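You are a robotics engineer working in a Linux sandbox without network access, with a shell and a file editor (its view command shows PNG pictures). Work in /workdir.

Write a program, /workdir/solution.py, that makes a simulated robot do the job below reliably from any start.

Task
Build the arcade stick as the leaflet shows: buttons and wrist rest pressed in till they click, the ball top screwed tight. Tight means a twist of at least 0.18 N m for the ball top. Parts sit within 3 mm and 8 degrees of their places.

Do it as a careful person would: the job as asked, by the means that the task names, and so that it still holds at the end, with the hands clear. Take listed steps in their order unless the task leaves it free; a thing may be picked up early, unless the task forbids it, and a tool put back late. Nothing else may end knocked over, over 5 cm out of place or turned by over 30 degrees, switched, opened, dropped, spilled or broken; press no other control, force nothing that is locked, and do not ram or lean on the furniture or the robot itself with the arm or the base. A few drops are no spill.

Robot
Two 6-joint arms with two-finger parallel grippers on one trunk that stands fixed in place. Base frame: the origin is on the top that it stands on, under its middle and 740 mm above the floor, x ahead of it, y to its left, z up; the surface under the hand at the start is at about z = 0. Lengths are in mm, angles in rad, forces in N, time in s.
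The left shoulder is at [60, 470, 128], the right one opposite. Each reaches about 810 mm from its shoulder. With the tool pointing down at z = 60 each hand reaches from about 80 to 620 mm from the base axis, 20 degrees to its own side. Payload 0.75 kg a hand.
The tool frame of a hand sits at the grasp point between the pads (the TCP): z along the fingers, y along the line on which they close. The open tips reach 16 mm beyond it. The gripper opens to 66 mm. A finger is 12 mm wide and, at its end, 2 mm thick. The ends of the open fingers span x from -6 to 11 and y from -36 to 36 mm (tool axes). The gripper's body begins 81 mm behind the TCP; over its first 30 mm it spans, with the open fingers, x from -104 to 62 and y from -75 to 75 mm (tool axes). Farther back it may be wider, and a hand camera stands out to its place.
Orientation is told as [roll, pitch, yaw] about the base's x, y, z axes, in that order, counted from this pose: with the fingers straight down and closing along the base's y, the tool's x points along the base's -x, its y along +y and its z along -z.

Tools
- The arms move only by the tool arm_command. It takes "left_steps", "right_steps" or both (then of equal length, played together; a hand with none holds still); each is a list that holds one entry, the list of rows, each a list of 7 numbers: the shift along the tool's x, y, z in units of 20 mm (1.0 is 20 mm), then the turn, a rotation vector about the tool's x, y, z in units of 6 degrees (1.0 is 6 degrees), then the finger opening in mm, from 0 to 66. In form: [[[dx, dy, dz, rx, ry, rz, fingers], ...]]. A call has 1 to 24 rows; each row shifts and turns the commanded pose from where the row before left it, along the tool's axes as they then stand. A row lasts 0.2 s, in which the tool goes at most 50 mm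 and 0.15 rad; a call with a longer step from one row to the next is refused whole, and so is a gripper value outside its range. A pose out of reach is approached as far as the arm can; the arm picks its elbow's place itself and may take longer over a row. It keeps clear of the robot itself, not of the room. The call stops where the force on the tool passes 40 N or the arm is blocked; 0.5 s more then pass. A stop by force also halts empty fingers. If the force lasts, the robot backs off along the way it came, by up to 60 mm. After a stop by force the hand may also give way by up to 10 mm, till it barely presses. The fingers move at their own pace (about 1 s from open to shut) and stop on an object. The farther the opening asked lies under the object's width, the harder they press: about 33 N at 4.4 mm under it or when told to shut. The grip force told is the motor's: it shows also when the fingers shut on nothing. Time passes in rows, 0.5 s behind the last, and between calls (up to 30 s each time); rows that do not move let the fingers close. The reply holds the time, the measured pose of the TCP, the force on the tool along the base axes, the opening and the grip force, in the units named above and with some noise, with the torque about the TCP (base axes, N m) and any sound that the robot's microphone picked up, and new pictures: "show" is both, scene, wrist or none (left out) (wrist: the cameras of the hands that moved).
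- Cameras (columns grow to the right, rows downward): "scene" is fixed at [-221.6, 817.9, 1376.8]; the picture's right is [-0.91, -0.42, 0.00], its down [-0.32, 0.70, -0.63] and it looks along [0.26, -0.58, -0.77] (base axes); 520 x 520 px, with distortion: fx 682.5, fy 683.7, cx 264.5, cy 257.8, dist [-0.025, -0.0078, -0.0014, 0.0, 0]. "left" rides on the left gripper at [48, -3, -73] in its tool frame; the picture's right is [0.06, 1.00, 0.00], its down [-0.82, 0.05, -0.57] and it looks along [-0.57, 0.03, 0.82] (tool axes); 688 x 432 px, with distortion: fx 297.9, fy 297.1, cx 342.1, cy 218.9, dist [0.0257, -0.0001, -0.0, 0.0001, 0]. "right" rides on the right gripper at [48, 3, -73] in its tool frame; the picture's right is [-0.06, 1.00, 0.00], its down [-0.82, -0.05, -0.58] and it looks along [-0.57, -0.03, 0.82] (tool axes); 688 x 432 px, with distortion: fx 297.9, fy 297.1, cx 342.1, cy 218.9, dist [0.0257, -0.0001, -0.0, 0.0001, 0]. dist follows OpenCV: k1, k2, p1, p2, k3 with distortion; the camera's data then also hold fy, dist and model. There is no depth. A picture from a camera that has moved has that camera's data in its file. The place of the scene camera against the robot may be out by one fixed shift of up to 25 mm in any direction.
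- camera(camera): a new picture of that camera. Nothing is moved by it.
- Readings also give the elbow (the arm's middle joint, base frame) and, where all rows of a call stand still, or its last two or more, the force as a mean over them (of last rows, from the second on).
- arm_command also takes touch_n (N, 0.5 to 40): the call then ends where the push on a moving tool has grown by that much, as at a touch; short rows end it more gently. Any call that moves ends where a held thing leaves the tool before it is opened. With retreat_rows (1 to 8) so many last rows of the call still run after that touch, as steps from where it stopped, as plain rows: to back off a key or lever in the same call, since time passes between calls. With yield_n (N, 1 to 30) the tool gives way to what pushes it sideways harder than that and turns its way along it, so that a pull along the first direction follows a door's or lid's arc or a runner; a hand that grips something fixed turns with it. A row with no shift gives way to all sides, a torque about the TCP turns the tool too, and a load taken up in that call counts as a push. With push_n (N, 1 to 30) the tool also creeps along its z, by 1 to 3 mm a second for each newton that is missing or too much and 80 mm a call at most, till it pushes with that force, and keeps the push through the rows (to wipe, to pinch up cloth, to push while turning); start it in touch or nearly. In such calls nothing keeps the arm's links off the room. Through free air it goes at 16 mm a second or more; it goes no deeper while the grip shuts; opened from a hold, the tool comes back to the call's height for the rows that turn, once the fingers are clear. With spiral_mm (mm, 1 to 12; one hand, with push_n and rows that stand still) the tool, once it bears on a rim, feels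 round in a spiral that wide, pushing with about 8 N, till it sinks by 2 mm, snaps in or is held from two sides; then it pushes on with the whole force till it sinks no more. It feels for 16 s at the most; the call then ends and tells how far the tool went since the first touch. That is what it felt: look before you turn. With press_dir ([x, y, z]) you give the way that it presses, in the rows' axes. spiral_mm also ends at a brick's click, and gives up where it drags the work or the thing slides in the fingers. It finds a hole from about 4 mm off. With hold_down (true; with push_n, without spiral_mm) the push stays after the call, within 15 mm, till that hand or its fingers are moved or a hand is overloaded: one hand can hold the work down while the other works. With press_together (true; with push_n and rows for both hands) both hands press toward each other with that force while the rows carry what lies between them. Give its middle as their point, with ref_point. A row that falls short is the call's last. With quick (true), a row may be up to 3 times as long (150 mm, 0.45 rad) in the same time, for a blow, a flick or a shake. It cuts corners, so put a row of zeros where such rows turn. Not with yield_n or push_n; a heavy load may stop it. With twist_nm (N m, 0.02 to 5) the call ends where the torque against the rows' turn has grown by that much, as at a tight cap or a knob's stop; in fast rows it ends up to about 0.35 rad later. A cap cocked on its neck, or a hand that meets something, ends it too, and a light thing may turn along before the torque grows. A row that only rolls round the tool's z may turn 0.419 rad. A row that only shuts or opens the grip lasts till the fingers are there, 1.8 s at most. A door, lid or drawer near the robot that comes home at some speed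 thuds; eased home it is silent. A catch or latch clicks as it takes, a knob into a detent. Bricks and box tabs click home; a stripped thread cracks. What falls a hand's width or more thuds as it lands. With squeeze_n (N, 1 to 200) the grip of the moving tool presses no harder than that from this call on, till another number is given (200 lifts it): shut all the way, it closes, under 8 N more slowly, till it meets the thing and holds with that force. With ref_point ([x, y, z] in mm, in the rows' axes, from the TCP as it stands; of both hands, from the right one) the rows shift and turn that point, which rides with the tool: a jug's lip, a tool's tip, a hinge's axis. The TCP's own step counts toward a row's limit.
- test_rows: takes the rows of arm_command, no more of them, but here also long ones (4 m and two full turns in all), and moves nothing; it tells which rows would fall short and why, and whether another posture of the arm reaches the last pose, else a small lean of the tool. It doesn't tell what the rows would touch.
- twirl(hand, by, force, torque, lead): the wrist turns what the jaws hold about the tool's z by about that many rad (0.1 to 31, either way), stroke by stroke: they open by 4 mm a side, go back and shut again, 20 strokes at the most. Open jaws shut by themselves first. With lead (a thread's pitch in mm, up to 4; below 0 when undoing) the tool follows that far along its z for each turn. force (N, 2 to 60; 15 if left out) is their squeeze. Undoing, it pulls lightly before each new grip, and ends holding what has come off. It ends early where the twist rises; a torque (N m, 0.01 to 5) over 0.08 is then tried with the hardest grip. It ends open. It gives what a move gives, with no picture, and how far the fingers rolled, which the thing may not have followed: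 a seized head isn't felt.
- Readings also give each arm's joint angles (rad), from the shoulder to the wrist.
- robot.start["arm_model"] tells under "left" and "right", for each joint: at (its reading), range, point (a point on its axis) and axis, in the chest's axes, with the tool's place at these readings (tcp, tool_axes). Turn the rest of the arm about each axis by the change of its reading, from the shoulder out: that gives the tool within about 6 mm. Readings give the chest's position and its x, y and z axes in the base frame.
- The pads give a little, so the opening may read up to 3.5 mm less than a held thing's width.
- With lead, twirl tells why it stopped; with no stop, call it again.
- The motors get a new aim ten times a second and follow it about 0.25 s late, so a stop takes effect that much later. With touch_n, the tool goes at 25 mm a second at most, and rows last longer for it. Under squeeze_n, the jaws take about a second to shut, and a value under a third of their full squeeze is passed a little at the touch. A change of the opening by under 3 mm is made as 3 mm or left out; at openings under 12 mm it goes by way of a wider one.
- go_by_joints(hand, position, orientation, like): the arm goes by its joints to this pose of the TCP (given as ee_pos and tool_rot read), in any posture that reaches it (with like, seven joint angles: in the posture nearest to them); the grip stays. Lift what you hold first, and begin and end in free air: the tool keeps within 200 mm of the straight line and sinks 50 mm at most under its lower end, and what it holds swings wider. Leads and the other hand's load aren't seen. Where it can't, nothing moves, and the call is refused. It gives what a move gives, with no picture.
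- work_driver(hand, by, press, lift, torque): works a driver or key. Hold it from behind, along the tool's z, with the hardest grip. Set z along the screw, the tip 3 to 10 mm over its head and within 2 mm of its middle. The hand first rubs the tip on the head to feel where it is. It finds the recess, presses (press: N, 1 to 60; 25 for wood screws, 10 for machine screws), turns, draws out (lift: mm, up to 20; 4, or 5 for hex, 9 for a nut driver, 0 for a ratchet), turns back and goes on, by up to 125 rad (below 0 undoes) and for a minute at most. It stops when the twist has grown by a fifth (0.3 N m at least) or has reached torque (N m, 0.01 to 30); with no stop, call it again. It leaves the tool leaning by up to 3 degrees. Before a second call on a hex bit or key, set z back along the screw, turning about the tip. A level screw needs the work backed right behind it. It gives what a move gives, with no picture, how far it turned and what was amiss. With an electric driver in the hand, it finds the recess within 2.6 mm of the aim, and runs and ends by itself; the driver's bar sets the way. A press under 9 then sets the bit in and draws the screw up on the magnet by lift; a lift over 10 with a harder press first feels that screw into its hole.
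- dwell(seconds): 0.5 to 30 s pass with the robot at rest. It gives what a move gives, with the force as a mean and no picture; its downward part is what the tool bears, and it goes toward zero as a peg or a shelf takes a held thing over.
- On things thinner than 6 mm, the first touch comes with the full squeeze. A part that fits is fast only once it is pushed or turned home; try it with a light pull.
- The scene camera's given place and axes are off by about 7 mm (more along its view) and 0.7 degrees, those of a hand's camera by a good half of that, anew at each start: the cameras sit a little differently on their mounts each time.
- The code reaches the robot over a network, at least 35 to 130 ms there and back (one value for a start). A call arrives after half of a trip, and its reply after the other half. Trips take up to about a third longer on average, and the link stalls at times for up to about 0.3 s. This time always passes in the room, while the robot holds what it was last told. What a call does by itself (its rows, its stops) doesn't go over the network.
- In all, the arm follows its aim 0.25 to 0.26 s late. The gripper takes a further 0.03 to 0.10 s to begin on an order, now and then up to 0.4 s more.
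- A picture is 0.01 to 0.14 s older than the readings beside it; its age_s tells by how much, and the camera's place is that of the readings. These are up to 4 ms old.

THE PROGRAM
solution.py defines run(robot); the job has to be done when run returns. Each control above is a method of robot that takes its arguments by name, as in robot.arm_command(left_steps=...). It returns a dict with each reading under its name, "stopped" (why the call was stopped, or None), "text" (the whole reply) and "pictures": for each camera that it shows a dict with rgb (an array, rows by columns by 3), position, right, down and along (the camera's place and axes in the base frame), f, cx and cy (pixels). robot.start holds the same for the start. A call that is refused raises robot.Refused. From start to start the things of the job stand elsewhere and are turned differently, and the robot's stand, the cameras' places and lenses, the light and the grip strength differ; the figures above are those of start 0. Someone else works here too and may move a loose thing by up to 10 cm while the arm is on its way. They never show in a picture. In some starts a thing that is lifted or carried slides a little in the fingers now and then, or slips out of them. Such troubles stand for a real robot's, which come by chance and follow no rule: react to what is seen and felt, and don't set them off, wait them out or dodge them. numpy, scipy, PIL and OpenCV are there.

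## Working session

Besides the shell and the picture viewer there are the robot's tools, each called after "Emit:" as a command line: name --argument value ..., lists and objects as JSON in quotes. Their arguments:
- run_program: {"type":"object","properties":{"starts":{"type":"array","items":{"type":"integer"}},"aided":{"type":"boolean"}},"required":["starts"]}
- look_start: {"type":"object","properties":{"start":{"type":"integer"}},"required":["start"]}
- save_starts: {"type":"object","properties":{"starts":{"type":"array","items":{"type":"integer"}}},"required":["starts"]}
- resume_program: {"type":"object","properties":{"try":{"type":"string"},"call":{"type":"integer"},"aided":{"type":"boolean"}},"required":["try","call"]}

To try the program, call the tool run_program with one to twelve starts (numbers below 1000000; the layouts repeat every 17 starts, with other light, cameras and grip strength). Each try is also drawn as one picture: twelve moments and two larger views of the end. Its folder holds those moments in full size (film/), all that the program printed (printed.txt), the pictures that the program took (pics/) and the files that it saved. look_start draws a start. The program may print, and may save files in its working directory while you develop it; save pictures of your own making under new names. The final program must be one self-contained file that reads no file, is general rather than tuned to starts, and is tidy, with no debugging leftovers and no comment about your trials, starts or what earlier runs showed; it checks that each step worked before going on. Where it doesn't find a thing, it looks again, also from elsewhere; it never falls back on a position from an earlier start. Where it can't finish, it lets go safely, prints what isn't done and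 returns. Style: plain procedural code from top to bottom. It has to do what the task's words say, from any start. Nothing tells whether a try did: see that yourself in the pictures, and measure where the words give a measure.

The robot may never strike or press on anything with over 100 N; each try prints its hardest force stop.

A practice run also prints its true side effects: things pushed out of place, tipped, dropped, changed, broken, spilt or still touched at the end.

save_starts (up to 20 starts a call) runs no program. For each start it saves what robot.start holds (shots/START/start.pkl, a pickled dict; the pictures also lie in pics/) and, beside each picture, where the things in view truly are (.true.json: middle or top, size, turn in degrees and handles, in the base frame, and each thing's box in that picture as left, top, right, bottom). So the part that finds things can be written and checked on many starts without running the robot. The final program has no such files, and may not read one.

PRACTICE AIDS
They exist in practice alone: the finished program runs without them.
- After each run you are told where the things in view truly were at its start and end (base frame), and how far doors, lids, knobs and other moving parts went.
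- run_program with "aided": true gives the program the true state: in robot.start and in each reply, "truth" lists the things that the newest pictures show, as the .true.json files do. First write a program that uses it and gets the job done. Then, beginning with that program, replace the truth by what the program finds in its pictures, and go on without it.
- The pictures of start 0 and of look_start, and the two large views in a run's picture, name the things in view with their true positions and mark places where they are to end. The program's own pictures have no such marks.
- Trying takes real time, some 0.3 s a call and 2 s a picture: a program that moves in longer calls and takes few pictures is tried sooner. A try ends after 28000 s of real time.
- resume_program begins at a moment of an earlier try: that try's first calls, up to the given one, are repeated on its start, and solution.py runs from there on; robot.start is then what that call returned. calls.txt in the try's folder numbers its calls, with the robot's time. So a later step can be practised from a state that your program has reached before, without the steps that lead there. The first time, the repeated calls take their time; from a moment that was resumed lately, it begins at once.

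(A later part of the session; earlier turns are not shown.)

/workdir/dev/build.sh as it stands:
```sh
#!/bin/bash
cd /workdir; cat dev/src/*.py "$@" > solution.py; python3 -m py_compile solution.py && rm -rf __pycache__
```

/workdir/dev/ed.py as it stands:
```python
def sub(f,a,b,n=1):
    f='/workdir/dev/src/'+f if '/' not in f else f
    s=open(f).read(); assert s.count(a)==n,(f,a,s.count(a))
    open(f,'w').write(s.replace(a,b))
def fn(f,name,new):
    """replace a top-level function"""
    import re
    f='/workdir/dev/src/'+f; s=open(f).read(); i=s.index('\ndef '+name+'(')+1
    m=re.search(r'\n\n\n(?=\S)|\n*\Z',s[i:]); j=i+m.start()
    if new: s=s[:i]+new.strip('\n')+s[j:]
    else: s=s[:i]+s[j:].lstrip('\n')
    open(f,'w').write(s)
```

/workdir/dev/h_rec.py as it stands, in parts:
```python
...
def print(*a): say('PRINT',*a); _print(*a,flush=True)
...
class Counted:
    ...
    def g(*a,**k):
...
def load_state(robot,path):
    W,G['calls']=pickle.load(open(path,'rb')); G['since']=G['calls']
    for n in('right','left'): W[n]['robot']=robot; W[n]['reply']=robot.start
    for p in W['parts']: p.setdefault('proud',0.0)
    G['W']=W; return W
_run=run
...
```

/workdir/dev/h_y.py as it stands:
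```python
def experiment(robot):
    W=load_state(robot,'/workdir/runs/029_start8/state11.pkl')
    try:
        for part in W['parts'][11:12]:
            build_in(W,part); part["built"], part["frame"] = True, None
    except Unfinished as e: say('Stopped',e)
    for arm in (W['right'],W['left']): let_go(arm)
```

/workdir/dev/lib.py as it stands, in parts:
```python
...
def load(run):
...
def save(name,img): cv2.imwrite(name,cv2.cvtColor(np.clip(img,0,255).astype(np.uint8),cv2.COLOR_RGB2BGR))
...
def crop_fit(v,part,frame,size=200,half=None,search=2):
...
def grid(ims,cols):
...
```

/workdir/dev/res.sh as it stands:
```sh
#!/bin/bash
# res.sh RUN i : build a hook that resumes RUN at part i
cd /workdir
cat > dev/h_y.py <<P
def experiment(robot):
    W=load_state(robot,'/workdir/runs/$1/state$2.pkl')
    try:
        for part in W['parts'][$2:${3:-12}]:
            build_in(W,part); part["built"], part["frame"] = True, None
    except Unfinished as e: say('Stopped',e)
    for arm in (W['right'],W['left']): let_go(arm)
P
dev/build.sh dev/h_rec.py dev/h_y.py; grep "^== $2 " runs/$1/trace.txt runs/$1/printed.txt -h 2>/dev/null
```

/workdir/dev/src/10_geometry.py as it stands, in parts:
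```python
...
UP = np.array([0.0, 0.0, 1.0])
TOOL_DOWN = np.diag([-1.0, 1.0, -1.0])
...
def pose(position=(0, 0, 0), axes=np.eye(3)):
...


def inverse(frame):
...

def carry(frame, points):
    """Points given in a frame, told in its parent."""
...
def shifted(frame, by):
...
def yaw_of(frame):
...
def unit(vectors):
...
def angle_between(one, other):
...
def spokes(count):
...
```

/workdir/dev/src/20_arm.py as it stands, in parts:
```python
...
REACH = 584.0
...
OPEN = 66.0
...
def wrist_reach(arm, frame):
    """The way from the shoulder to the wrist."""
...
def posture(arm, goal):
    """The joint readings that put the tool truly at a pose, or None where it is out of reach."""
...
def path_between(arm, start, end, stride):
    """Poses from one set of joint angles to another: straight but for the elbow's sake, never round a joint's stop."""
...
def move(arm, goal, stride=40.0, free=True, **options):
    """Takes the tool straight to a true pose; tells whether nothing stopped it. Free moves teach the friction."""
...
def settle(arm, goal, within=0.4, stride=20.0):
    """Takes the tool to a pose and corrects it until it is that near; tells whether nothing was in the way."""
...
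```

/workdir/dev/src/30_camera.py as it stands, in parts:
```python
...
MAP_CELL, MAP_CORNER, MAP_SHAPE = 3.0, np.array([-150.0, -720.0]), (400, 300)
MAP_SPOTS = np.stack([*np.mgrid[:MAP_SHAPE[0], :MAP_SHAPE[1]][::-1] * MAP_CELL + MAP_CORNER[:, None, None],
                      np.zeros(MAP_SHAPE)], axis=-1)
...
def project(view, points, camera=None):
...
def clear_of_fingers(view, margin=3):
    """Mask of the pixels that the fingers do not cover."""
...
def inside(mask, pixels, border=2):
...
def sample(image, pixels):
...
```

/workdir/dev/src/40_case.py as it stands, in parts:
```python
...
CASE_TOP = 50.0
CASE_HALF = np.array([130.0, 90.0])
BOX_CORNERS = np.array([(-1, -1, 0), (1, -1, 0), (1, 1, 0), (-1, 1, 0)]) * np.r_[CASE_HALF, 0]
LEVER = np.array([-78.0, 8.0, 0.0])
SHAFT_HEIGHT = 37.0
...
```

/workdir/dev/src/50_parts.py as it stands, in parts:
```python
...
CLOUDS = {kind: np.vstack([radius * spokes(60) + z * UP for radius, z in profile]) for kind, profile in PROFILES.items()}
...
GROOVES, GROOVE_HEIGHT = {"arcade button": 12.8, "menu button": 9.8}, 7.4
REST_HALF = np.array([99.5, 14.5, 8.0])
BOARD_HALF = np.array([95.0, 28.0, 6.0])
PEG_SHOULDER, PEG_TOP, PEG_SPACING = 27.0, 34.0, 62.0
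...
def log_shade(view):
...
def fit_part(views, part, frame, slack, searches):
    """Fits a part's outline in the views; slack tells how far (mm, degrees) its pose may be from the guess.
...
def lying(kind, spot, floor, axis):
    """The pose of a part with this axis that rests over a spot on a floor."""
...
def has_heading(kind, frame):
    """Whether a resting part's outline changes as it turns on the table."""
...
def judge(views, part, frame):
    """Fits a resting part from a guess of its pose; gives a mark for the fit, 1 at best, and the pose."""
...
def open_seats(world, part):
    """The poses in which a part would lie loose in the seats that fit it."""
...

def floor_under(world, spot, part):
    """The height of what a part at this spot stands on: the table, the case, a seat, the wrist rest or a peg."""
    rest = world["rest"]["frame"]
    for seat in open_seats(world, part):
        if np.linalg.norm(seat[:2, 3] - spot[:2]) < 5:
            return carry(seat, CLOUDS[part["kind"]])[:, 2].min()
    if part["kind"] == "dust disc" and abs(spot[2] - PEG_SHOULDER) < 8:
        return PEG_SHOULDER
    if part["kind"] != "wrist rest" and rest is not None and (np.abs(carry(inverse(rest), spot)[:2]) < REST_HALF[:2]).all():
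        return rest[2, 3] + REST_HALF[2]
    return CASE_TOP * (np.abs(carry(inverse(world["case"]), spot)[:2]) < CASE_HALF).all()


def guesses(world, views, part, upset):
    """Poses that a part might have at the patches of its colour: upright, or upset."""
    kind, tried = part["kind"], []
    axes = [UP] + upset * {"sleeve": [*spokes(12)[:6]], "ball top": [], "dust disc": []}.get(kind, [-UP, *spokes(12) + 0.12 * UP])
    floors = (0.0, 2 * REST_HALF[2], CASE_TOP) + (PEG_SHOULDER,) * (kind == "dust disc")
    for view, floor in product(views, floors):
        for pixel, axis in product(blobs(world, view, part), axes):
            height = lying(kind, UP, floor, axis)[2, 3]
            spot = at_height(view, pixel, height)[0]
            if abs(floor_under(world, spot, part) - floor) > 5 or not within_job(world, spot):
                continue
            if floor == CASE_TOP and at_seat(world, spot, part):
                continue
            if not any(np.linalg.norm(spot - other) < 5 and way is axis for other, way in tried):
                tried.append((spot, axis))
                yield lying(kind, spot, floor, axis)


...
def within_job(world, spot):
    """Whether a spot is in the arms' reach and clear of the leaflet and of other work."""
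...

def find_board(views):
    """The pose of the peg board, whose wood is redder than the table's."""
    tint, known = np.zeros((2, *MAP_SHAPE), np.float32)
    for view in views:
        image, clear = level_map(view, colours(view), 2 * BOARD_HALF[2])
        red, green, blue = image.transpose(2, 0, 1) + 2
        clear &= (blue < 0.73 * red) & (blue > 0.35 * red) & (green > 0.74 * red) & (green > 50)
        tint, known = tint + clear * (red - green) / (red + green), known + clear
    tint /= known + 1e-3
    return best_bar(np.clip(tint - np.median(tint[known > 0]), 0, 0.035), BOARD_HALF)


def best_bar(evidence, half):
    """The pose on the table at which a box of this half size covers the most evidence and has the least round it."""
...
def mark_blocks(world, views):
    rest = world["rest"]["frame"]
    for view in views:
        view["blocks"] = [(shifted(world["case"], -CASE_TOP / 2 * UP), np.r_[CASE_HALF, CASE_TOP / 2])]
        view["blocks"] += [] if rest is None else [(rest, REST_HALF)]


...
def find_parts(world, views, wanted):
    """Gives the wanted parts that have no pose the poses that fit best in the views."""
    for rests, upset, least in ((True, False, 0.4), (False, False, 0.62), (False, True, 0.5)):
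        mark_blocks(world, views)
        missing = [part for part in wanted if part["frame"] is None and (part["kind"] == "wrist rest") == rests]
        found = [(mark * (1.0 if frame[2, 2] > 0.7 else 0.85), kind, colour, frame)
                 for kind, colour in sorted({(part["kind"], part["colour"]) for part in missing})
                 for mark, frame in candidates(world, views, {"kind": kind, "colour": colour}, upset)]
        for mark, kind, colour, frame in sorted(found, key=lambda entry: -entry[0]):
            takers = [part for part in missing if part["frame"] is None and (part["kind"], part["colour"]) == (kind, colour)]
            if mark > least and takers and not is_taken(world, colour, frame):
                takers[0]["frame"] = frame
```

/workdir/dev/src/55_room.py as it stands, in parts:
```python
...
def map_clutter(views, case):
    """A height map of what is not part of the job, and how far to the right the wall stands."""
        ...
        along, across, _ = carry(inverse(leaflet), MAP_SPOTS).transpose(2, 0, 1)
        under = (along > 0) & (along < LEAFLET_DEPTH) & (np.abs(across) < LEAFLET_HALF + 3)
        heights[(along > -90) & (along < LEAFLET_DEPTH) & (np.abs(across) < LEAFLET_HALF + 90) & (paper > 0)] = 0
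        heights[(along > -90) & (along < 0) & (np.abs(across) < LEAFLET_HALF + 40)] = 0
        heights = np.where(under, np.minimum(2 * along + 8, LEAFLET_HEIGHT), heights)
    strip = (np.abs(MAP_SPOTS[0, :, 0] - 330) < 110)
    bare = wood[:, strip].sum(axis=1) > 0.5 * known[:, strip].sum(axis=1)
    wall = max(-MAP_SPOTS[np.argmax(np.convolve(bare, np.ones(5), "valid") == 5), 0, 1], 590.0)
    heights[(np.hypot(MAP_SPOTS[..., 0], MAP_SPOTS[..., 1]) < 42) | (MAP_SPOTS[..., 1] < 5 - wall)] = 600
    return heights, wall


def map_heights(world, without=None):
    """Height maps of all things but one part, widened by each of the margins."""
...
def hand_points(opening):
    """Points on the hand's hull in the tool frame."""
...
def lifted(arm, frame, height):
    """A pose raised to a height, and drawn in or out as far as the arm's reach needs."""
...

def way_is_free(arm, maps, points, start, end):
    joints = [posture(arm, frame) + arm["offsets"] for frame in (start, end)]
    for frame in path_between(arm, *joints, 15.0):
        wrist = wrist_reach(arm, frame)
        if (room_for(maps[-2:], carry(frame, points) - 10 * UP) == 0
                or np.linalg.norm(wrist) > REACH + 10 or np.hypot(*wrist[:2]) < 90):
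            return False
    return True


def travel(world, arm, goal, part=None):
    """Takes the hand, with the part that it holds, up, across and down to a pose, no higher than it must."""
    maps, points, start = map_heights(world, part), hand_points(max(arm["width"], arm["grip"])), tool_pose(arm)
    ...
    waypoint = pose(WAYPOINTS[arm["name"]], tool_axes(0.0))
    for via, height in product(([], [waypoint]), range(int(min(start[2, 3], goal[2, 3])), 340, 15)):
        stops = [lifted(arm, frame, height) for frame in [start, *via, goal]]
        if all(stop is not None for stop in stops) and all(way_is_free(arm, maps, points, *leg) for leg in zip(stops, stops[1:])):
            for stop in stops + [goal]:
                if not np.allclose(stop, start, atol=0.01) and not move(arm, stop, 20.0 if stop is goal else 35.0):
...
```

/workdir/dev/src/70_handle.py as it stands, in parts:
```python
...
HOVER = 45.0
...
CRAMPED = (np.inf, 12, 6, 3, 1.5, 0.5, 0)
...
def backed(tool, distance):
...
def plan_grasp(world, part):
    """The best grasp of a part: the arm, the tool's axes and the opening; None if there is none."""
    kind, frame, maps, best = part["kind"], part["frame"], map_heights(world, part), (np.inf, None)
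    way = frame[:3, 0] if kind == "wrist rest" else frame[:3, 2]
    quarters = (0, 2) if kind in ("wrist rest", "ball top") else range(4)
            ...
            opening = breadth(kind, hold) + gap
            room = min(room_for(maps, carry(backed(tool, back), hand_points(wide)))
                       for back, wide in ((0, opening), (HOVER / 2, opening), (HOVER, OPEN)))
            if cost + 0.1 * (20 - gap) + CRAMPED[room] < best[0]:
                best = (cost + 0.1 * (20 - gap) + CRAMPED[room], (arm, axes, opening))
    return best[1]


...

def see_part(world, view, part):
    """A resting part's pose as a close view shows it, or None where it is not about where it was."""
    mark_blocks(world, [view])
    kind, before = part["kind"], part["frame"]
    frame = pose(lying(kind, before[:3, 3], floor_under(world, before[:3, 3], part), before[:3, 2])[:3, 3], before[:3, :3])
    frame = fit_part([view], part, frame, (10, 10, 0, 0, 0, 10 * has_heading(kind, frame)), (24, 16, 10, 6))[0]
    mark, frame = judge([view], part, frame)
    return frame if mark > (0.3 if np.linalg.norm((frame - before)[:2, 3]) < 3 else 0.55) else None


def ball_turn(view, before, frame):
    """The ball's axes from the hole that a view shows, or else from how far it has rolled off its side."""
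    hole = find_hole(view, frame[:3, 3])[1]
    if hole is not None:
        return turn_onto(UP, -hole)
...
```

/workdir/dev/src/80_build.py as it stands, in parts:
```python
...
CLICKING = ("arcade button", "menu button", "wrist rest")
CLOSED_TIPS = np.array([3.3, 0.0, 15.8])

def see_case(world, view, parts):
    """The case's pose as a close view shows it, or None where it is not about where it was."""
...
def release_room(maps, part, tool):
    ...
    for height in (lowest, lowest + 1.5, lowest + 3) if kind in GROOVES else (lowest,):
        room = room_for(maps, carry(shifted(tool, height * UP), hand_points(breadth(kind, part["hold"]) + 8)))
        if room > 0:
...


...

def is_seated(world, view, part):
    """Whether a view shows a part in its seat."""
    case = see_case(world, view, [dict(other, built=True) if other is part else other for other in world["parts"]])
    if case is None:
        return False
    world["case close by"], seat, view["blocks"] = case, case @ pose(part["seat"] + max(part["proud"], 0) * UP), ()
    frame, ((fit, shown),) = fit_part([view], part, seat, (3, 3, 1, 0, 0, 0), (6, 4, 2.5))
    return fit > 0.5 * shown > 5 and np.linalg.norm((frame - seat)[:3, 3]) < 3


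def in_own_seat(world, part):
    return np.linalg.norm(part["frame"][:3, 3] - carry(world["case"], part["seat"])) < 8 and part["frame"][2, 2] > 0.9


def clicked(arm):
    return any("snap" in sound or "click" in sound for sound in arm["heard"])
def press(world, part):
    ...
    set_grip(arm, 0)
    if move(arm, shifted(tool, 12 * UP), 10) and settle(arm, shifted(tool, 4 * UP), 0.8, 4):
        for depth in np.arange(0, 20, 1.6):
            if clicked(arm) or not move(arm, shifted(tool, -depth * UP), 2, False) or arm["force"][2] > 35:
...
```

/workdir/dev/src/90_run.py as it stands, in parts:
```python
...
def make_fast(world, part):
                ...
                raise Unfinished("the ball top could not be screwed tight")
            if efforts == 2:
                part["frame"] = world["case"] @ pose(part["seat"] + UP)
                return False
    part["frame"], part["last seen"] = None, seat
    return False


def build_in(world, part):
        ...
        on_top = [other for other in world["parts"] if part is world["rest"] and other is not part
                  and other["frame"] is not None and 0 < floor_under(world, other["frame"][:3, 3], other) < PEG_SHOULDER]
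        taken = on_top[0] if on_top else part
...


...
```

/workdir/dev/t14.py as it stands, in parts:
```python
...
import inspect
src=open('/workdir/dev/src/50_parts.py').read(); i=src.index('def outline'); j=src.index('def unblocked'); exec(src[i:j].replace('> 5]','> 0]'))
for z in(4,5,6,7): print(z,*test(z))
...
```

View /tmp/a.png

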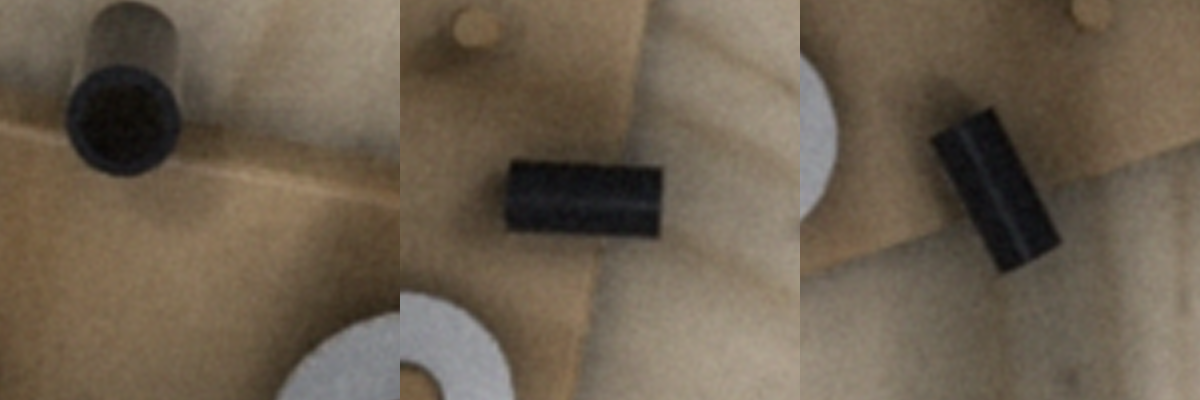

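```bash
cd /workdir; python3 - <<'E'
exec(open('dev/ed.py').read())
sub('50_parts.py',"BOARD_HALF = np.array([95.0, 28.0, 6.0])","BOARD_HALF = np.array([95.0, 27.0, 7.5])")
fn('50_parts.py','floor_under','''
def beyond_edge(base, half, spot):
    """How far a spot lies outside the footprint of a box."""
    return (np.abs(carry(inverse(base), spot)[:2]) - half[:2]).max()


def floor_under(world, part, frame):
    """The height of what a part at about this pose stands on: a seat, a peg, another thing or the table."""
    spot, foot, floors = frame[:3, 3], carry(frame, CLOUDS[part["kind"]])[:, 2].min(), [0.0]
    for seat in open_seats(world, part):
        if np.linalg.norm(seat[:2, 3] - spot[:2]) < 5:
            return carry(seat, CLOUDS[part["kind"]])[:, 2].min()
    if part["kind"] == "dust disc" and abs(foot - PEG_SHOULDER) < 6:
        return PEG_SHOULDER
    rest = world["rest"]
    bases = [(world["board"], BOARD_HALF), (shifted(world["case"], -CASE_TOP / 2 * UP), CASE_BOX),
             (world["case"] @ pose(rest["seat"]) if rest["built"] else rest["frame"], REST_HALF)]
    for base, half in bases[:2 if part["kind"] == "wrist rest" else 3]:
        if base is not None and beyond_edge(base, half, spot) < 6:
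            floors = floors * int(beyond_edge(base, half, spot) > -6) + [base[2, 3] + half[2]]
    return min(floors, key=lambda floor: abs(floor - foot))
''')
sub('40_case.py',"CASE_HALF = np.array([130.0, 90.0])\n","CASE_HALF = np.array([130.0, 90.0])\nCASE_BOX = np.r_[CASE_HALF, CASE_TOP / 2]\n")
sub('50_parts.py',"np.r_[CASE_HALF, CASE_TOP / 2])]","CASE_BOX)]")
sub('50_parts.py','''            if abs(floor_under(world, spot, part) - floor) > 5 or not within_job(world, spot):
                continue
''','''            frame = lying(kind, spot, floor, axis)
            if not within_job(world, spot) or abs(floor_under(world, part, frame) - floor) > 5:
                continue
''')
sub('50_parts.py',"yield lying(kind, spot, floor, axis)","yield frame")
sub('50_parts.py','def find_board(views):','def find_board(world, views):')
sub('50_parts.py','return best_bar(np.clip(tint - np.median(tint[known > 0]), 0, 0.035), BOARD_HALF)','return best_bar(np.clip(tint - np.median(tint[known > 0]), 0, 0.035) * (world["clutter"] < 18), BOARD_HALF)')
sub('50_parts.py','''                takers[0]["frame"] = frame''','''                takers[0]["frame"] = frame
                if kind == "dust disc" and abs(frame[2, 3] - PEG_SHOULDER) < 5:
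                    world["board"][:2, 3] = frame[:2, 3]''')
sub('60_survey.py','find_board(views)','find_board(world, views)')
sub('90_run.py','find_board(views)','find_board(world, views)')
sub('70_handle.py','floor_under(world, before[:3, 3], part)','floor_under(world, part, before)')
sub('90_run.py','''                  and other["frame"] is not None and 0 < floor_under(world, other["frame"][:3, 3], other) < PEG_SHOULDER]''',
'''                  and other["frame"] is not None and beyond_edge(part["frame"], REST_HALF, other["frame"][:3, 3]) < 2]''')
# post
sub('55_room.py','''    heights[(np.hypot(MAP_SPOTS[..., 0], MAP_SPOTS[..., 1]) < 42) | (MAP_SPOTS[..., 1] < 5 - wall)] = 600
''','''    # The robot's post leans back from its foot.
    xs, ys = MAP_SPOTS[..., 0], MAP_SPOTS[..., 1]
    heights[np.hypot(xs, ys) < 46] = 120
    heights[((xs < 15) & (np.abs(ys) < 25)) | (ys < 5 - wall)] = 600
''')
fn('55_room.py','room_for','''
def clearance(heights, points):
    """How far the lowest of these points lies above a height map."""
    cells = np.clip(np.round((points[:, :2] - MAP_CORNER) / MAP_CELL).astype(int), 0, np.array(MAP_SHAPE[::-1]) - 1)
    return (points[:, 2] - heights[cells[:, 1], cells[:, 0]]).min()


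def room_for(maps, points):
    """How many of the margins fit between these points and the things on the table."""
    return sum(clearance(heights, points) > 0 for heights in maps)
''')
fn('55_room.py','way_is_free','''
def way_is_free(arm, heights, points, start, end):
    joints = [posture(arm, frame) + arm["offsets"] for frame in (start, end)]
    for frame in path_between(arm, *joints, 15.0):
        wrist = wrist_reach(arm, frame)
        if (clearance(heights, carry(frame, points)) < 10
                or np.linalg.norm(wrist) > REACH + 10 or np.hypot(*wrist[:2]) < 90):
            return False
    return True
''')
sub('55_room.py','''    for via, height in product(([], [waypoint]), range(int(min(start[2, 3], goal[2, 3])), 340, 15)):
        stops = [lifted(arm, frame, height) for frame in [start, *via, goal]]
        if all(stop is not None for stop in stops) and all(way_is_free(arm, maps, points, *leg) for leg in zip(stops, stops[1:])):
''','''    # Where the start or the goal is too tight for a wide margin at the sides, the hand goes higher instead.
    for heights, via, height in product((maps[-2], maps[0] + 30), ([], [waypoint]),
                                        range(int(min(start[2, 3], goal[2, 3])), 340, 15)):
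        stops = [lifted(arm, frame, height) for frame in [start, *via, goal]]
        if (all(stop is not None for stop in stops)
                and all(way_is_free(arm, heights, points, *leg) for leg in zip(stops, stops[1:]))):
''')
sub('70_handle.py','''            room = min(room_for(maps, carry(backed(tool, back), hand_points(wide)))
                       for back, wide in ((0, opening), (HOVER / 2, opening), (HOVER, OPEN)))
            if cost + 0.1 * (20 - gap) + CRAMPED[room] < best[0]:
                best = (cost + 0.1 * (20 - gap) + CRAMPED[room], (arm, axes, opening))
''','''            points = np.vstack([carry(backed(tool, back), hand_points(wide))
                                for back, wide in ((0, opening), (HOVER / 2, opening), (HOVER, OPEN))])
            # Where no grasp has room by the map, the one that lacks the least is felt for.
            room = room_for(maps, points)
            total = cost + 0.1 * (20 - gap) + (CRAMPED[room] if room else 45 - 2 * clearance(maps[0], points))
            if total < best[0]:
                best = (total, (arm, axes, opening))
''')
sub('70_handle.py','''    kind, frame, maps, best = part["kind"], part["frame"], map_heights(world, part), (np.inf, None)
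    way =''','''    kind, frame, maps, best = part["kind"], part["frame"], map_heights(world, part), (130, None)
    way =''')
fn('80_build.py','is_seated','''
def is_seated(world, view, part):
    """Whether a view shows a part in its seat, where a button may also stand cocked."""
    case = see_case(world, view, [dict(other, built=True) if other is part else other for other in world["parts"]])
    if case is None:
        return False
    world["case close by"], view["blocks"] = case, ()
    ways = [(0.0, (3, 3, 1, 0, 0, 0), (6, 4, 2.5)), (COCKED, (2, 2, 2, 10, 10, 0), (14, 9, 6, 4, 2.5))]
    for height, slack, searches in ways[:1 + (part["kind"] in GROOVES)]:
        seat = case @ pose(part["seat"] + (max(part["proud"], 0) + height) * UP)
        frame, ((fit, shown),) = fit_part([view], part, seat, slack, searches)
        if fit > 0.5 * shown > 5 and np.linalg.norm((frame - seat)[:3, 3]) < 3:
            return True
    return False
''')
sub('80_build.py','CLOSED_TIPS =','COCKED = 8.0\nCLOSED_TIPS =')
sub('80_build.py','''    if move(arm, shifted(tool, 12 * UP), 10) and settle(arm, shifted(tool, 4 * UP), 0.8, 4):
''','''    if move(arm, shifted(tool, (COCKED + 8) * UP), 10) and settle(arm, shifted(tool, 4 * UP), 0.8, 3):
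''')
sub('90_run.py','''            if efforts == 2:
                part["frame"] = world["case"] @ pose(part["seat"] + UP)
                return False
''','''            if efforts == 2:
                break
''')
sub('90_run.py','''    part["frame"], part["last seen"] = None, seat
    return False''','''    part["last seen"] = seat
    return False''')
E
grep -n "def make_fast" -A50 dev/src/90_run.py | head -52
```

```text
14:def make_fast(world, part):
15-    """Makes sure that a part lies in its seat, and presses or screws it home; tells whether it is built in."""
16-    arm, kind = world["right"], part["kind"]
17-    seat = carry(world["case"], part["seat"])
18-    make_way(world, arm)
19-    set_grip(arm, OPEN)
20-    places = [pose(seat + 65 * UP + aside * axes[:, 0], axes)
21-              for aside in (0, 30) for axes in map(tool_axes, YAWS[::3])]
22-    places = sorted((place for place in places if ease(arm, place) is not None), key=lambda place: ease(arm, place))
23-    over_it, efforts = np.linalg.norm(tool_pose(arm)[:3, 3] - seat) < 90, 0
24-    for place in [None] * int(over_it) + places[:5:2]:
25-        if (place is None or travel(world, arm, place)) and is_seated(world, look(arm), part):
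26-            if screw_home(world, part) if kind == "ball top" else kind not in CLICKING or press(world, part):
27-                return True
28-            efforts, arm["grip"] = efforts + 1, OPEN
29-            if efforts == 2 and kind == "ball top":
30-                raise Unfinished("the ball top could not be screwed tight")
31-            if efforts == 2:
32-                break
33-    part["last seen"] = seat
34-    return False
35-
36-
37-def build_in(world, part):
38-    """Takes a part, by way of the table where it must change hands or be righted, and builds it in."""
39-    world["right"]["heard"].clear()
40-    for _ in range(14):
41-        if world["case lost"]:
42-            find_case_again(world)
43-        if part["frame"] is None:
44-            search(world, part)
45-            if in_own_seat(world, part) and make_fast(world, part):
46-                return
47-        on_top = [other for other in world["parts"] if part is world["rest"] and other is not part
48-                  and other["frame"] is not None and beyond_edge(part["frame"], REST_HALF, other["frame"][:3, 3]) < 2]
49-        taken = on_top[0] if on_top else part
50-        arm = fetch(world, taken)
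51-        if arm is None:
52-            continue
53-        if taken is part and can_build(world, arm, part["kind"], part["hold"]) and install(world, part):
54-            if make_fast(world, part):
55-                return
56-        put_away(world, arm, taken)
57-    raise Unfinished(f"the {part['name']} could not be built in")
58-
59-
60-def look_round(world):
61-    """Calibrates the arms and maps the table."""
62-    views, world["case"] = survey(world["right"], world["left"])
63-    world["clutter"], wall = map_clutter(views, world["case"])
64-    world["right"]["elbow limit"] = wall - 90
```

```bash
cd /workdir; python3 - <<'E'
exec(open('dev/ed.py').read())
sub('80_build.py','''    ways = [(0.0, (3, 3, 1, 0, 0, 0), (6, 4, 2.5)), (COCKED, (2, 2, 2, 10, 10, 0), (14, 9, 6, 4, 2.5))]
    for height, slack, searches in ways[:1 + (part["kind"] in GROOVES)]:
        seat = case @ pose(part["seat"] + (max(part["proud"], 0) + height) * UP)
        frame, ((fit, shown),) = fit_part([view], part, seat, slack, searches)
        if fit > 0.5 * shown > 5 and np.linalg.norm((frame - seat)[:3, 3]) < 3:
            return True
''','''    for height in (0.0, COCKED) if part["kind"] in GROOVES else (max(part["proud"], 0),):
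        seat = case @ pose(part["seat"] + height * UP)
        slack, searches = ((2, 2, 2, 10, 10, 0), (14, 9)) if height == COCKED else ((3, 3, 1, 0, 0, 0), ())
        frame, ((fit, shown),) = fit_part([view], part, seat, slack, (*searches, 6, 4, 2.5))
        if fit > 0.5 * shown > 5 and np.linalg.norm((frame - seat)[:3, 3]) < 3:
            part["proud"] = height
            return True
''')
sub('80_build.py','''    if move(arm, shifted(tool, (COCKED + 8) * UP), 10) and settle(arm, shifted(tool, 4 * UP), 0.8, 3):
        for depth in np.arange(0, 20, 1.6):
''','''    top = 1.5 * part["proud"]
    if move(arm, shifted(tool, (top + 12) * UP), 10) and settle(arm, shifted(tool, (top + 4) * UP), 0.8, 4):
        for depth in np.arange(-top, 20, 1.6):
''')
sub('80_build.py',"COCKED = 8.0\n","# How far above its seat a button stands when it is cocked in its hole.\nCOCKED = 8.0\n")
E
cat > /tmp/t.py <<'E'
exec(open('dev/lib.py').read())
for r in ['031_start102','031_start103','031_start106','031_start107','031_start108','031_start111','028_start8','024_start2','024_start7']:
    W,c=pickle.load(open(f'runs/{r}/state0.pkl','rb')); M=load(r); views=M['views'][:17]
    W['clutter'],_=map_clutter(views,W['case'])
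    b=find_board(W,views)
    print(r,b[:3,3],round(np.degrees(yaw_of(b))),[(t['centre'],t['yaw']+90,t['size']) for v in M['views'][:16] for t in v['truth'] or [] if 'peg' in t['name']][:1])
    if '106' in r:
        t=time.time(); g=plan_grasp(W,W['parts'][0]); print(g[0]['name'],g[2],time.time()-t)
L=load('031_start108'); W,c=pickle.load(open(f'runs/031_start108/state9.pkl','rb')); p=W['parts'][9]; p['frame']=None; p['last seen']=UP
find_parts(W,L['views'][47:49],[p]); print(p['frame']); g=plan_grasp(W,p); print(g[0]['name'],np.degrees(Rotation.from_matrix(g[1]@TOOL_DOWN).as_euler('xyz')),g[2])
E
python3 /tmp/t.py
```

```text
031_start102 [ 228.  -399.     7.5] 176 [([227.0, -411.0, 17.0], -5.0, [56.0, 190.0, 33.0])]
031_start103 [ 297.  -390.     7.5] 30 [([294.0, -390.0, 17.0], 28.0, [56.0, 190.0, 33.0])]
031_start106 [ 381.  -471.     7.5] 14 [([388.0, -479.0, 17.0], 18.0, [56.0, 190.0, 33.0])]
right 46.963004006729165 1.4828369617462158
031_start107 [ 291.  -375.     7.5] 176 [([291.0, -387.0, 17.0], -3.0, [56.0, 190.0, 33.0])]
031_start108 [ 261.  -393.     7.5] 14 [([262.0, -394.0, 17.0], 17.0, [56.0, 190.0, 33.0])]
031_start111 [ 201.  -339.     7.5] 176 [([201.0, -343.0, 17.0], -4.0, [56.0, 190.0, 33.0])]
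028_start8 [ 309.  -330.     7.5] 10 [([307.0, -327.0, 17.0], 9.0, [56.0, 190.0, 33.0])]
024_start2 [ 321.  -351.     7.5] 178 [([324.0, -351.0, 17.0], -1.0, [56.0, 190.0, 33.0])]
024_start7 [ 309.  -351.     7.5] 166 [([308.0, -358.0, 17.0], -16.0, [56.0, 190.0, 33.0])]
[[   0.9   -0.    -0.4  225.3]
 [   0.4    0.     0.9 -384.1]
 [  -0.    -1.     0.     6.8]
 [   0.     0.     0.     1. ]]
right [  0.   25.8 114. ] 22.0
```

```bash
cd /workdir; python3 - <<'E'
exec(open('dev/ed.py').read())
sub('50_parts.py',"95.0, 27.0, 7.5","95.0, 28.0, 7.5")
fn('50_parts.py','floor_under','''
def floors_under(world, part, frame):
    """The heights that a part at about this pose may stand on: a seat, a peg, another thing or the table."""
    spot, foot, floors = frame[:3, 3], carry(frame, CLOUDS[part["kind"]])[:, 2].min(), [0.0]
    for seat in open_seats(world, part):
        if np.linalg.norm(seat[:2, 3] - spot[:2]) < 5:
            return [carry(seat, CLOUDS[part["kind"]])[:, 2].min()]
    if part["kind"] == "dust disc" and abs(foot - PEG_SHOULDER) < 6:
        return [PEG_SHOULDER]
    rest = world["rest"]
    bases = [(world["board"], BOARD_HALF, 10), (shifted(world["case"], -CASE_TOP / 2 * UP), CASE_BOX, 4),
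             (world["case"] @ pose(rest["seat"]) if rest["built"] else rest["frame"], REST_HALF, 4)]
    for base, half, doubt in bases[:2 if part["kind"] == "wrist rest" else 3]:
        if base is not None and beyond_edge(base, half, spot) < doubt:
            floors = floors * int(beyond_edge(base, half, spot) > -doubt) + [base[2, 3] + half[2]]
    return floors
''')
sub('50_parts.py','if not within_job(world, spot) or abs(floor_under(world, part, frame) - floor) > 5:','if not within_job(world, spot) or all(abs(other - floor) > 5 for other in floors_under(world, part, frame)):')
fn('70_handle.py','see_part','''
def see_part(world, view, part):
    """A resting part's pose as a close view shows it, or None where it is not about where it was."""
    mark_blocks(world, [view])
    kind, before, best = part["kind"], part["frame"], (0.0, None)
    for floor in floors_under(world, part, before):
        frame = pose(lying(kind, before[:3, 3], floor, before[:3, 2])[:3, 3], before[:3, :3])
        frame = fit_part([view], part, frame, (10, 10, 0, 0, 0, 10 * has_heading(kind, frame)), (24, 16, 10, 6))[0]
        mark, frame = judge([view], part, frame)
        mark -= 0.3 if np.linalg.norm((frame - before)[:2, 3]) < 3 else 0.55
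        if mark > best[0]:
            best = (mark, frame)
    return best[1]
''')
sub('dev/h_rec.py',"for p in W['parts']: p.setdefault('proud',0.0)","for p in W['parts']: p.setdefault('proud',0.0)\n    W['board'][2,3]=7.5")
E
grep -n floor_under dev/src/*; dev/res.sh 031_start108 9
```

```text
== 9 sleeve call 371 t545 [ 210.  -376.1   13. ]z[0.0, 0.0, 1.0]
```

Emit:
resume_program --try "031_start108" --call 371 --aided true

```text
start 108: the program ran to its end; ended at 911 s after 225 calls; force stops 0; side effects: none; picture: runs/034_start108/film.png
truly, at the start (base frame, mm): arcade stick case middle [305.0, -154.0, 44.0], turned -87.0 degrees; lever sleeve middle [209.0, -374.0, 13.0], turned -63.0 degrees; dust disc middle [262.0, -394.0, 28.0], turned -73.0 degrees; arcade button middle [349.0, 58.0, 12.0], turned -39.0 degrees; arcade button middle [251.0, 170.0, 12.0], turned 104.0 degrees; arcade button middle [91.0, -62.0, 12.0], turned 7.0 degrees; arcade button middle [248.0, 97.0, 12.0], turned 59.0 degrees; arcade button middle [202.0, 35.0, 12.0], turned 58.0 degrees; arcade button middle [111.0, -156.0, 12.0], turned -12.0 degrees; menu button middle [111.0, 147.0, 12.0], turned -141.0 degrees; menu button middle [488.0, -10.0, 12.0], turned 35.0 degrees; wrist rest middle [443.0, -231.0, 8.0], turned 90.0 degrees; ball top middle [449.0, -400.0, 16.0], turned 106.0 degrees; peg holder middle [262.0, -394.0, 17.0], turned -73.0 degrees; solid state drive middle [325.0, 232.0, 54.0], turned -90.0 degrees; solid state drive middle [325.0, 275.0, 54.0], turned -90.0 degrees
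truly, at the end (base frame, mm): arcade stick case middle [305.0, -154.0, 44.0], turned -87.0 degrees; lever sleeve middle [309.0, -76.0, 63.0], turned -120.0 degrees; dust disc middle [309.0, -77.0, 51.0], turned -26.0 degrees; arcade button middle [322.0, -174.0, 46.0], turned -116.0 degrees; arcade button middle [338.0, -207.0, 46.0], turned -32.0 degrees; arcade button middle [340.0, -244.0, 46.0], turned 115.0 degrees; arcade button middle [284.0, -170.0, 46.0], turned -14.0 degrees; arcade button middle [300.0, -204.0, 46.0], turned 50.0 degrees; arcade button middle [302.0, -241.0, 46.0], turned 43.0 degrees; menu button middle [370.0, -106.0, 46.0], turned 160.0 degrees; menu button middle [372.0, -143.0, 46.0], turned 112.0 degrees; wrist rest middle [239.0, -158.0, 54.0], turned 93.0 degrees; ball top middle [309.0, -76.0, 93.0], turned -97.0 degrees; memory bar middle [285.0, 405.0, 31.0], turned -90.0 degrees; memory bar middle [285.0, 365.0, 31.0], turned -90.0 degrees; thumb nut middle [277.0, 318.0, 29.0], turned -90.0 degrees
```

```bash
cd /workdir; grep -v "twist\|stroke" runs/034_start108/trace.txt | cut -c1-170 | head -70; dev/build.sh
```

```text
== 9 sleeve call 371 t0 [ 210.  -376.1   13. ]z[0.0, 0.0, 1.0]
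 371/v-1 plan_grasp right [  0.   9. 105.] 32.98
 373/v-1 travel FAILED right [ 217.4 -403.5   79.9]z[0.04, -0.14, -0.99]
 375/v-1 travel FAILED right [ 212.3 -384.4   76.9]z[0.04, -0.14, -0.99]
 377/v0 look_closely [ 209.9 -375.2   13.3]z[0.0, 0.0, 1.0]
 383/v0 pick True w11.9 [ 2.3  0.  16.6]z[0.15, -0.0, -0.99]
 386/v1 measure_hold [ 2.6 -0.  16.5]z[0.14, -0.0, -0.99]
 386/v1 see_case [ 0.4  0.4 -0.2] [0. 0. 0.]
 409/v1 lower True [ 0.  -0.2  4.1  0.   0.  -0. ] F[0.6 1.1 1.4]
 411/v1 insert True
 413/v2 see_case [ 0.5  0.5 -0.3] [-0. -0. -0.]
 413/v2 is_seated False
 415/v3 see_case [-0.   0.3  0.1] [-0.1 -0.  -0.1]
 415/v3 is_seated False
 417/v4 see_case [ 0.   0.5 -0. ] [-0.1 -0.  -0.1]
 417/v4 is_seated False
 419/v5 see_case [0.2 0.2 0.3] [-0.1  0.  -0.1]
 419/v5 is_seated False
 419/v5 make_fast False
 423/v7 follow_case True
 443/v16 follow_case True
 443/v16 search [317.3 -80.8  64.3]z[0.0, 0.0, 1.0]
 446/v17 see_case [0.3 0.4 0.2] [-0.1 -0.1  0. ]
 446/v17 is_seated True
 446/v17 make_fast True
== 10 dust disc call 446 t647 [ 259.2 -398.5   29.2]z[0.0, 0.0, 1.0]
 446/v17 plan_grasp right [ 0.  0. 15.] 57.95
 448/v18 look_closely [ 259.2 -398.3   28.4]z[0.0, 0.0, 1.0]
 454/v18 pick True w37.3 [ 2.5  0.  10.6]z[0.0, -0.0, -1.0]
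 457/v19 measure_hold [ 2.8 -0.  10.3]z[-0.01, -0.0, -1.0]
 457/v19 see_case [ 0.5  0.5 -0.2] [ 0.  -0.   0.1]
 479/v19 lower True [-0.3 -0.7  7.6 -0.3  0.1 -0.1] F[-1.2 -1.6  0.9]
 481/v19 insert True
 483/v20 see_case [0.2 0.3 0. ] [-0.   0.1  0. ]
 483/v20 is_seated True
 483/v20 make_fast True
== 11 ball top call 483 t695 [ 450.5 -408.    16.2]z[0.0, 0.0, 1.0]
 483/v20 plan_grasp right [ 0.  0. 15.] 54.82
 485/v21 find_hole 0.00 None
 485/v21 look_closely [ 450.3 -407.    15.7]z[0.0, 0.0, 1.0]
 491/v21 pick True w33.2 [-0.3  0.   7. ]z[0.0, -0.0, -1.0]
 494/v22 measure_hold [ 0.3 -0.   6.3]z[0.0, -0.0, -1.0]
 494/v22 find_hole 0.00 None
 496/v23 find_hole 1.5581257 [ 0.4  0.7 -0.5]
 498/v24 find_hole 1.5381985 [ 0.4  0.7 -0.6]
 501/v25 find_hole 1.5559349 [ 0.4  0.7 -0.6]
 502/v25 inspect_ball True [ 0.3 -0.   6.3]z[0.01, 0.0, -1.0]
 504/v26 measure_hold [-0.6 -0.1  9.7]z[0.01, 0.0, -1.0]
 504/v26 see_case [0.1 0.5 0.2] [-0.1 -0.1 -0. ]
 513/v26 lower False [-0.3 -0.2  5.6  0.1 -0.1  0. ] F[-0.6 -1.6 13.4]
 517/v26 set_on_stud True
 519/v27 see_case [0.  0.3 0. ] [-0.1  0.  -0.2]
 519/v27 is_seated True
   ! 579 arm_command stopped in row 3 (right hand): the torque grew by the amount asked; the commanded pose is now the measured one
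 590/v35 screw_home True
 590/v35 make_fast True
end 596 910.5 179
```

```bash
cd /workdir; cat > /tmp/t.py <<'E'
exec(open('dev/lib.py').read())
import sys
ims=[]
for r in ['034_start108','031_start102','031_start111','028_start5','029_start8','024_start2']:
  try: L=load(r)
  except Exception as e: continue
  for v in L['views']:
    if v['by']!='make_fast' or v['parts'][9]['built'] or not v['parts'][8]['built']: continue
    part=v['parts'][9]; W=dict(case=v['case'],parts=v['parts'])
    case=see_case(W,v,[dict(o,built=True) if o is part else o for o in W['parts']]); v['blocks']=()
    if case is None: continue
    seat=case@pose(part['seat'])
    fr,((fit,shown),)=fit_part([v],part,seat,(3,3,1,0,0,0),(6,4,2.5))
    print(r,v['n'],fit,shown,(fr-seat)[:3,3],np.degrees(angle_between(v['camera'][:3,3]-seat[:3,3],UP)).round())
    ims.append(crop_fit(v,part,fr,240,50))
save('/tmp/a.png',np.clip(grid(ims,5)*1.6,0,255))
E
python3 /tmp/t.py
```

```text
034_start108 2 17 44 [-1.7  1.1 -0. ] 11.0
034_start108 3 21 44 [ 0.  -0.4  0. ] 19.0
034_start108 4 17 44 [ 0.1 -1.3 -0.1] 20.0
034_start108 5 15 44 [-2.3 -1.3 -0.1] 19.0
034_start108 17 24 44 [ 0.2 -0.3  0. ] 19.0
031_start102 49 10 44 [0.  0.3 0. ] 17.0
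031_start102 50 24 44 [0.  0.4 0. ] 20.0
031_start111 50 26 44 [ 0.1 -0.2  0. ] 17.0
028_start5 50 35 44 [-0.2 -0.1  0. ] 16.0
029_start8 38 32 44 [ 0.3 -0.2  0.1] 18.0
024_start2 52 30 44 [ 0.3 -0.1  0. ] 21.0
```

View /tmp/a.png

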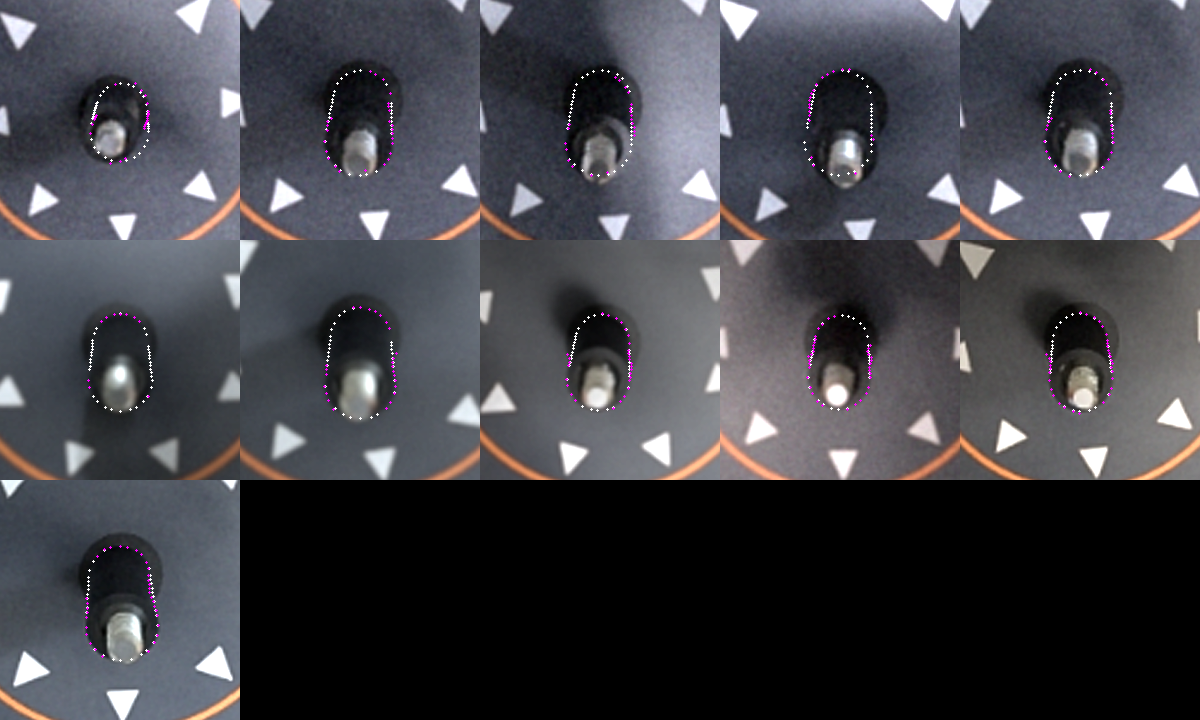

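```bash
cd /workdir; cat > /tmp/t.py <<'E'
exec(open('dev/lib.py').read())
ims=[]
def meas(v,case):
    eye=carry(inverse(case),v['camera'][:3,3])-LEVER; way=unit(eye*(1,1,0)); side=np.cross(UP,way)
    shade=log_shade(v)
    S=lambda p: sample(shade,project(v,carry(case,LEVER+p)))
    ref=np.median(S(19*spokes(24)))
    flank=S(np.array([4.5*(way*np.cos(a)+side*np.sin(a))+z*UP for z in (6,10,14,18) for a in(-0.7,-0.35,0,0.35,0.7)]))
    ring=S(5.6*spokes(24)+26.8*UP)
    return np.degrees(angle_between(eye,UP)).round(), (np.percentile(flank,[20,50,80])-ref).round(2).tolist(), (np.percentile(ring,[20,50,80])-ref).round(2).tolist()
for r in ['034_start108','031_start102','031_start111','031_start108','031_start103','031_start107','028_start5','029_start8','024_start2']:
  L=load(r); k=0
  for v in L['views']:
    if v['by']!='make_fast' : continue
    if v['parts'][9]['built']: continue
    on=v['parts'][8]['built']
    W=dict(case=v['case'],parts=v['parts'])
    c=project(v,carry(v['case'],LEVER+15*UP))
    if not inside(clear_of_fingers(v,25),c,30)[0] or np.linalg.norm(v['camera'][:3,3]-carry(v['case'],LEVER))>190: continue
    if not on and k>=2: continue
    case=see_case(W,v,W['parts'])
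    if case is None: continue
    k+=not on
    print(r,v['n'],on,*meas(v,case))
    if not on: ims.append(crop_fit(v,v['parts'][9],case@pose(v['parts'][9]['seat']),200,50))
save('/tmp/a.png',np.clip(grid(ims,6)*1.6,0,255))
E
python3 /tmp/t.py
```

```text
034_start108 3 True 18.0 [-1.1, -0.95, -0.85] [-0.82, -0.53, -0.04]
034_start108 4 True 18.0 [-1.34, -1.18, -0.98] [-1.05, 0.04, 0.43]
034_start108 5 True 18.0 [-0.78, -0.76, -0.68] [-0.76, -0.69, -0.18]
034_start108 17 True 17.0 [-1.04, -0.95, -0.82] [-0.73, -0.57, -0.02]
031_start102 19 False 46.0 [-0.46, -0.38, -0.28] [0.2, 0.35, 0.71]
031_start102 49 True 16.0 [-0.58, -0.53, -0.51] [-0.66, -0.6, -0.2]
031_start102 50 True 19.0 [-1.06, -0.93, -0.81] [-0.63, -0.45, -0.04]
031_start111 19 False 47.0 [-0.61, -0.52, -0.42] [0.23, 0.37, 0.65]
031_start111 24 False 35.0 [-0.7, -0.56, -0.43] [0.15, 0.37, 0.62]
031_start111 50 True 16.0 [-1.56, -1.36, -0.95] [-0.56, -0.36, -0.22]
031_start108 19 False 37.0 [-0.97, -0.78, -0.65] [-0.14, 0.01, 0.1]
031_start103 19 False 38.0 [-0.93, -0.75, -0.66] [-0.01, 0.09, 0.31]
031_start107 19 False 55.0 [-0.48, -0.39, -0.34] [0.08, 0.14, 0.39]
031_start107 22 False 47.0 [-0.5, -0.44, -0.28] [0.15, 0.33, 0.58]
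028_start5 19 False 55.0 [-0.48, -0.41, -0.31] [0.08, 0.09, 0.32]
028_start5 50 True 15.0 [-1.49, -1.4, -1.19] [-0.67, -0.19, 0.01]
029_start8 38 True 17.0 [-1.49, -1.38, -1.19] [-0.52, -0.26, -0.1]
024_start2 23 False 43.0 [-0.78, -0.7, -0.59] [-0.0, 0.09, 0.35]
024_start2 26 False 51.0 [-0.61, -0.52, -0.47] [-0.01, 0.02, 0.14]
024_start2 52 True 19.0 [-1.25, -1.09, -0.96] [-0.8, -0.63, -0.1]
```

View /tmp/a.png

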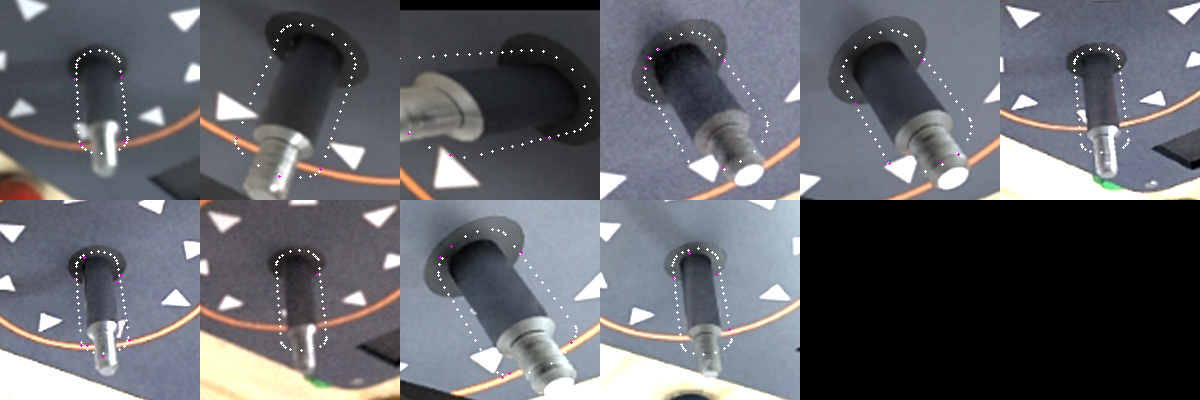

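```bash
cd /workdir; python3 - <<'E'
s=open('/tmp/t.py').read()
a=s.index('    flank=S'); b=s.index('for r in')
s=s[:a]+'''    out=[]
    for zs in ((24,26),(18,21,24)):
        out.append([round(float(np.median(S(np.array([sg*r*side+z*UP+d*way for z in zs for r in(5.3,5.8) for d in (0,1.5)])))-ref),2) for sg in(1,-1)])
    return np.degrees(angle_between(eye,UP)).round(), out
'''+s[b:]
s=s.replace("if not on and k>=2","if not on and k>=4").replace(">190",">220").replace("if v['by']!='make_fast' : continue","if v['by'] not in('make_fast','look_down_at') : continue")
open('/tmp/t.py','w').write(s)
E
python3 /tmp/t.py
```

```text
034_start108 2 True 10.0 [[-0.6, -0.52], [-0.61, -0.54]]
034_start108 3 True 18.0 [[-0.81, -0.47], [-0.93, -0.44]]
034_start108 4 True 18.0 [[-1.27, 0.48], [-1.21, 0.44]]
034_start108 5 True 18.0 [[-0.72, -0.64], [-0.71, -0.58]]
034_start108 17 True 17.0 [[-0.82, -0.49], [-0.89, -0.5]]
031_start102 19 False 46.0 [[0.81, 0.01], [0.17, -0.03]]
031_start102 22 False 51.0 [[0.24, 0.19], [-0.02, 0.1]]
031_start102 49 True 16.0 [[-0.63, -0.62], [-0.56, -0.62]]
031_start102 50 True 19.0 [[-0.67, -0.5], [-0.66, -0.48]]
031_start111 19 False 47.0 [[0.22, 0.19], [0.22, 0.2]]
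031_start111 24 False 35.0 [[0.09, 0.1], [-0.01, 0.0]]
031_start111 36 False 39.0 [[-0.03, -0.16], [-0.1, -0.18]]
031_start111 50 True 16.0 [[-0.6, -0.3], [-0.7, -0.34]]
031_start108 19 False 37.0 [[-0.0, 0.01], [0.0, 0.02]]
031_start108 22 False 53.0 [[0.22, 0.26], [-0.02, 0.49]]
031_start103 19 False 38.0 [[0.04, 0.08], [0.04, 0.06]]
031_start103 24 False 45.0 [[0.02, 0.89], [-0.03, 0.04]]
031_start103 32 False 52.0 [[0.13, 0.16], [-0.03, 0.01]]
031_start107 19 False 55.0 [[0.07, 0.11], [0.23, 0.11]]
031_start107 22 False 47.0 [[0.13, 0.31], [0.02, 0.22]]
028_start5 19 False 55.0 [[0.12, 0.11], [0.26, 0.11]]
028_start5 22 False 46.0 [[0.14, 0.98], [0.01, 0.28]]
028_start5 50 True 15.0 [[-0.14, -0.37], [-0.18, -0.45]]
029_start8 14 True 34.0 [[0.09, 0.08], [0.02, 0.02]]
029_start8 38 True 17.0 [[-0.6, -0.2], [-0.71, -0.25]]
024_start2 23 False 43.0 [[0.87, 0.08], [-0.0, 0.07]]
024_start2 26 False 51.0 [[0.11, 0.13], [-0.01, 0.04]]
024_start2 32 False 52.0 [[0.08, 0.13], [0.16, 0.04]]
024_start2 42 False 53.0 [[0.13, 0.14], [-0.04, -0.01]]
024_start2 52 True 19.0 [[-0.82, -0.62], [-0.85, -0.51]]
```

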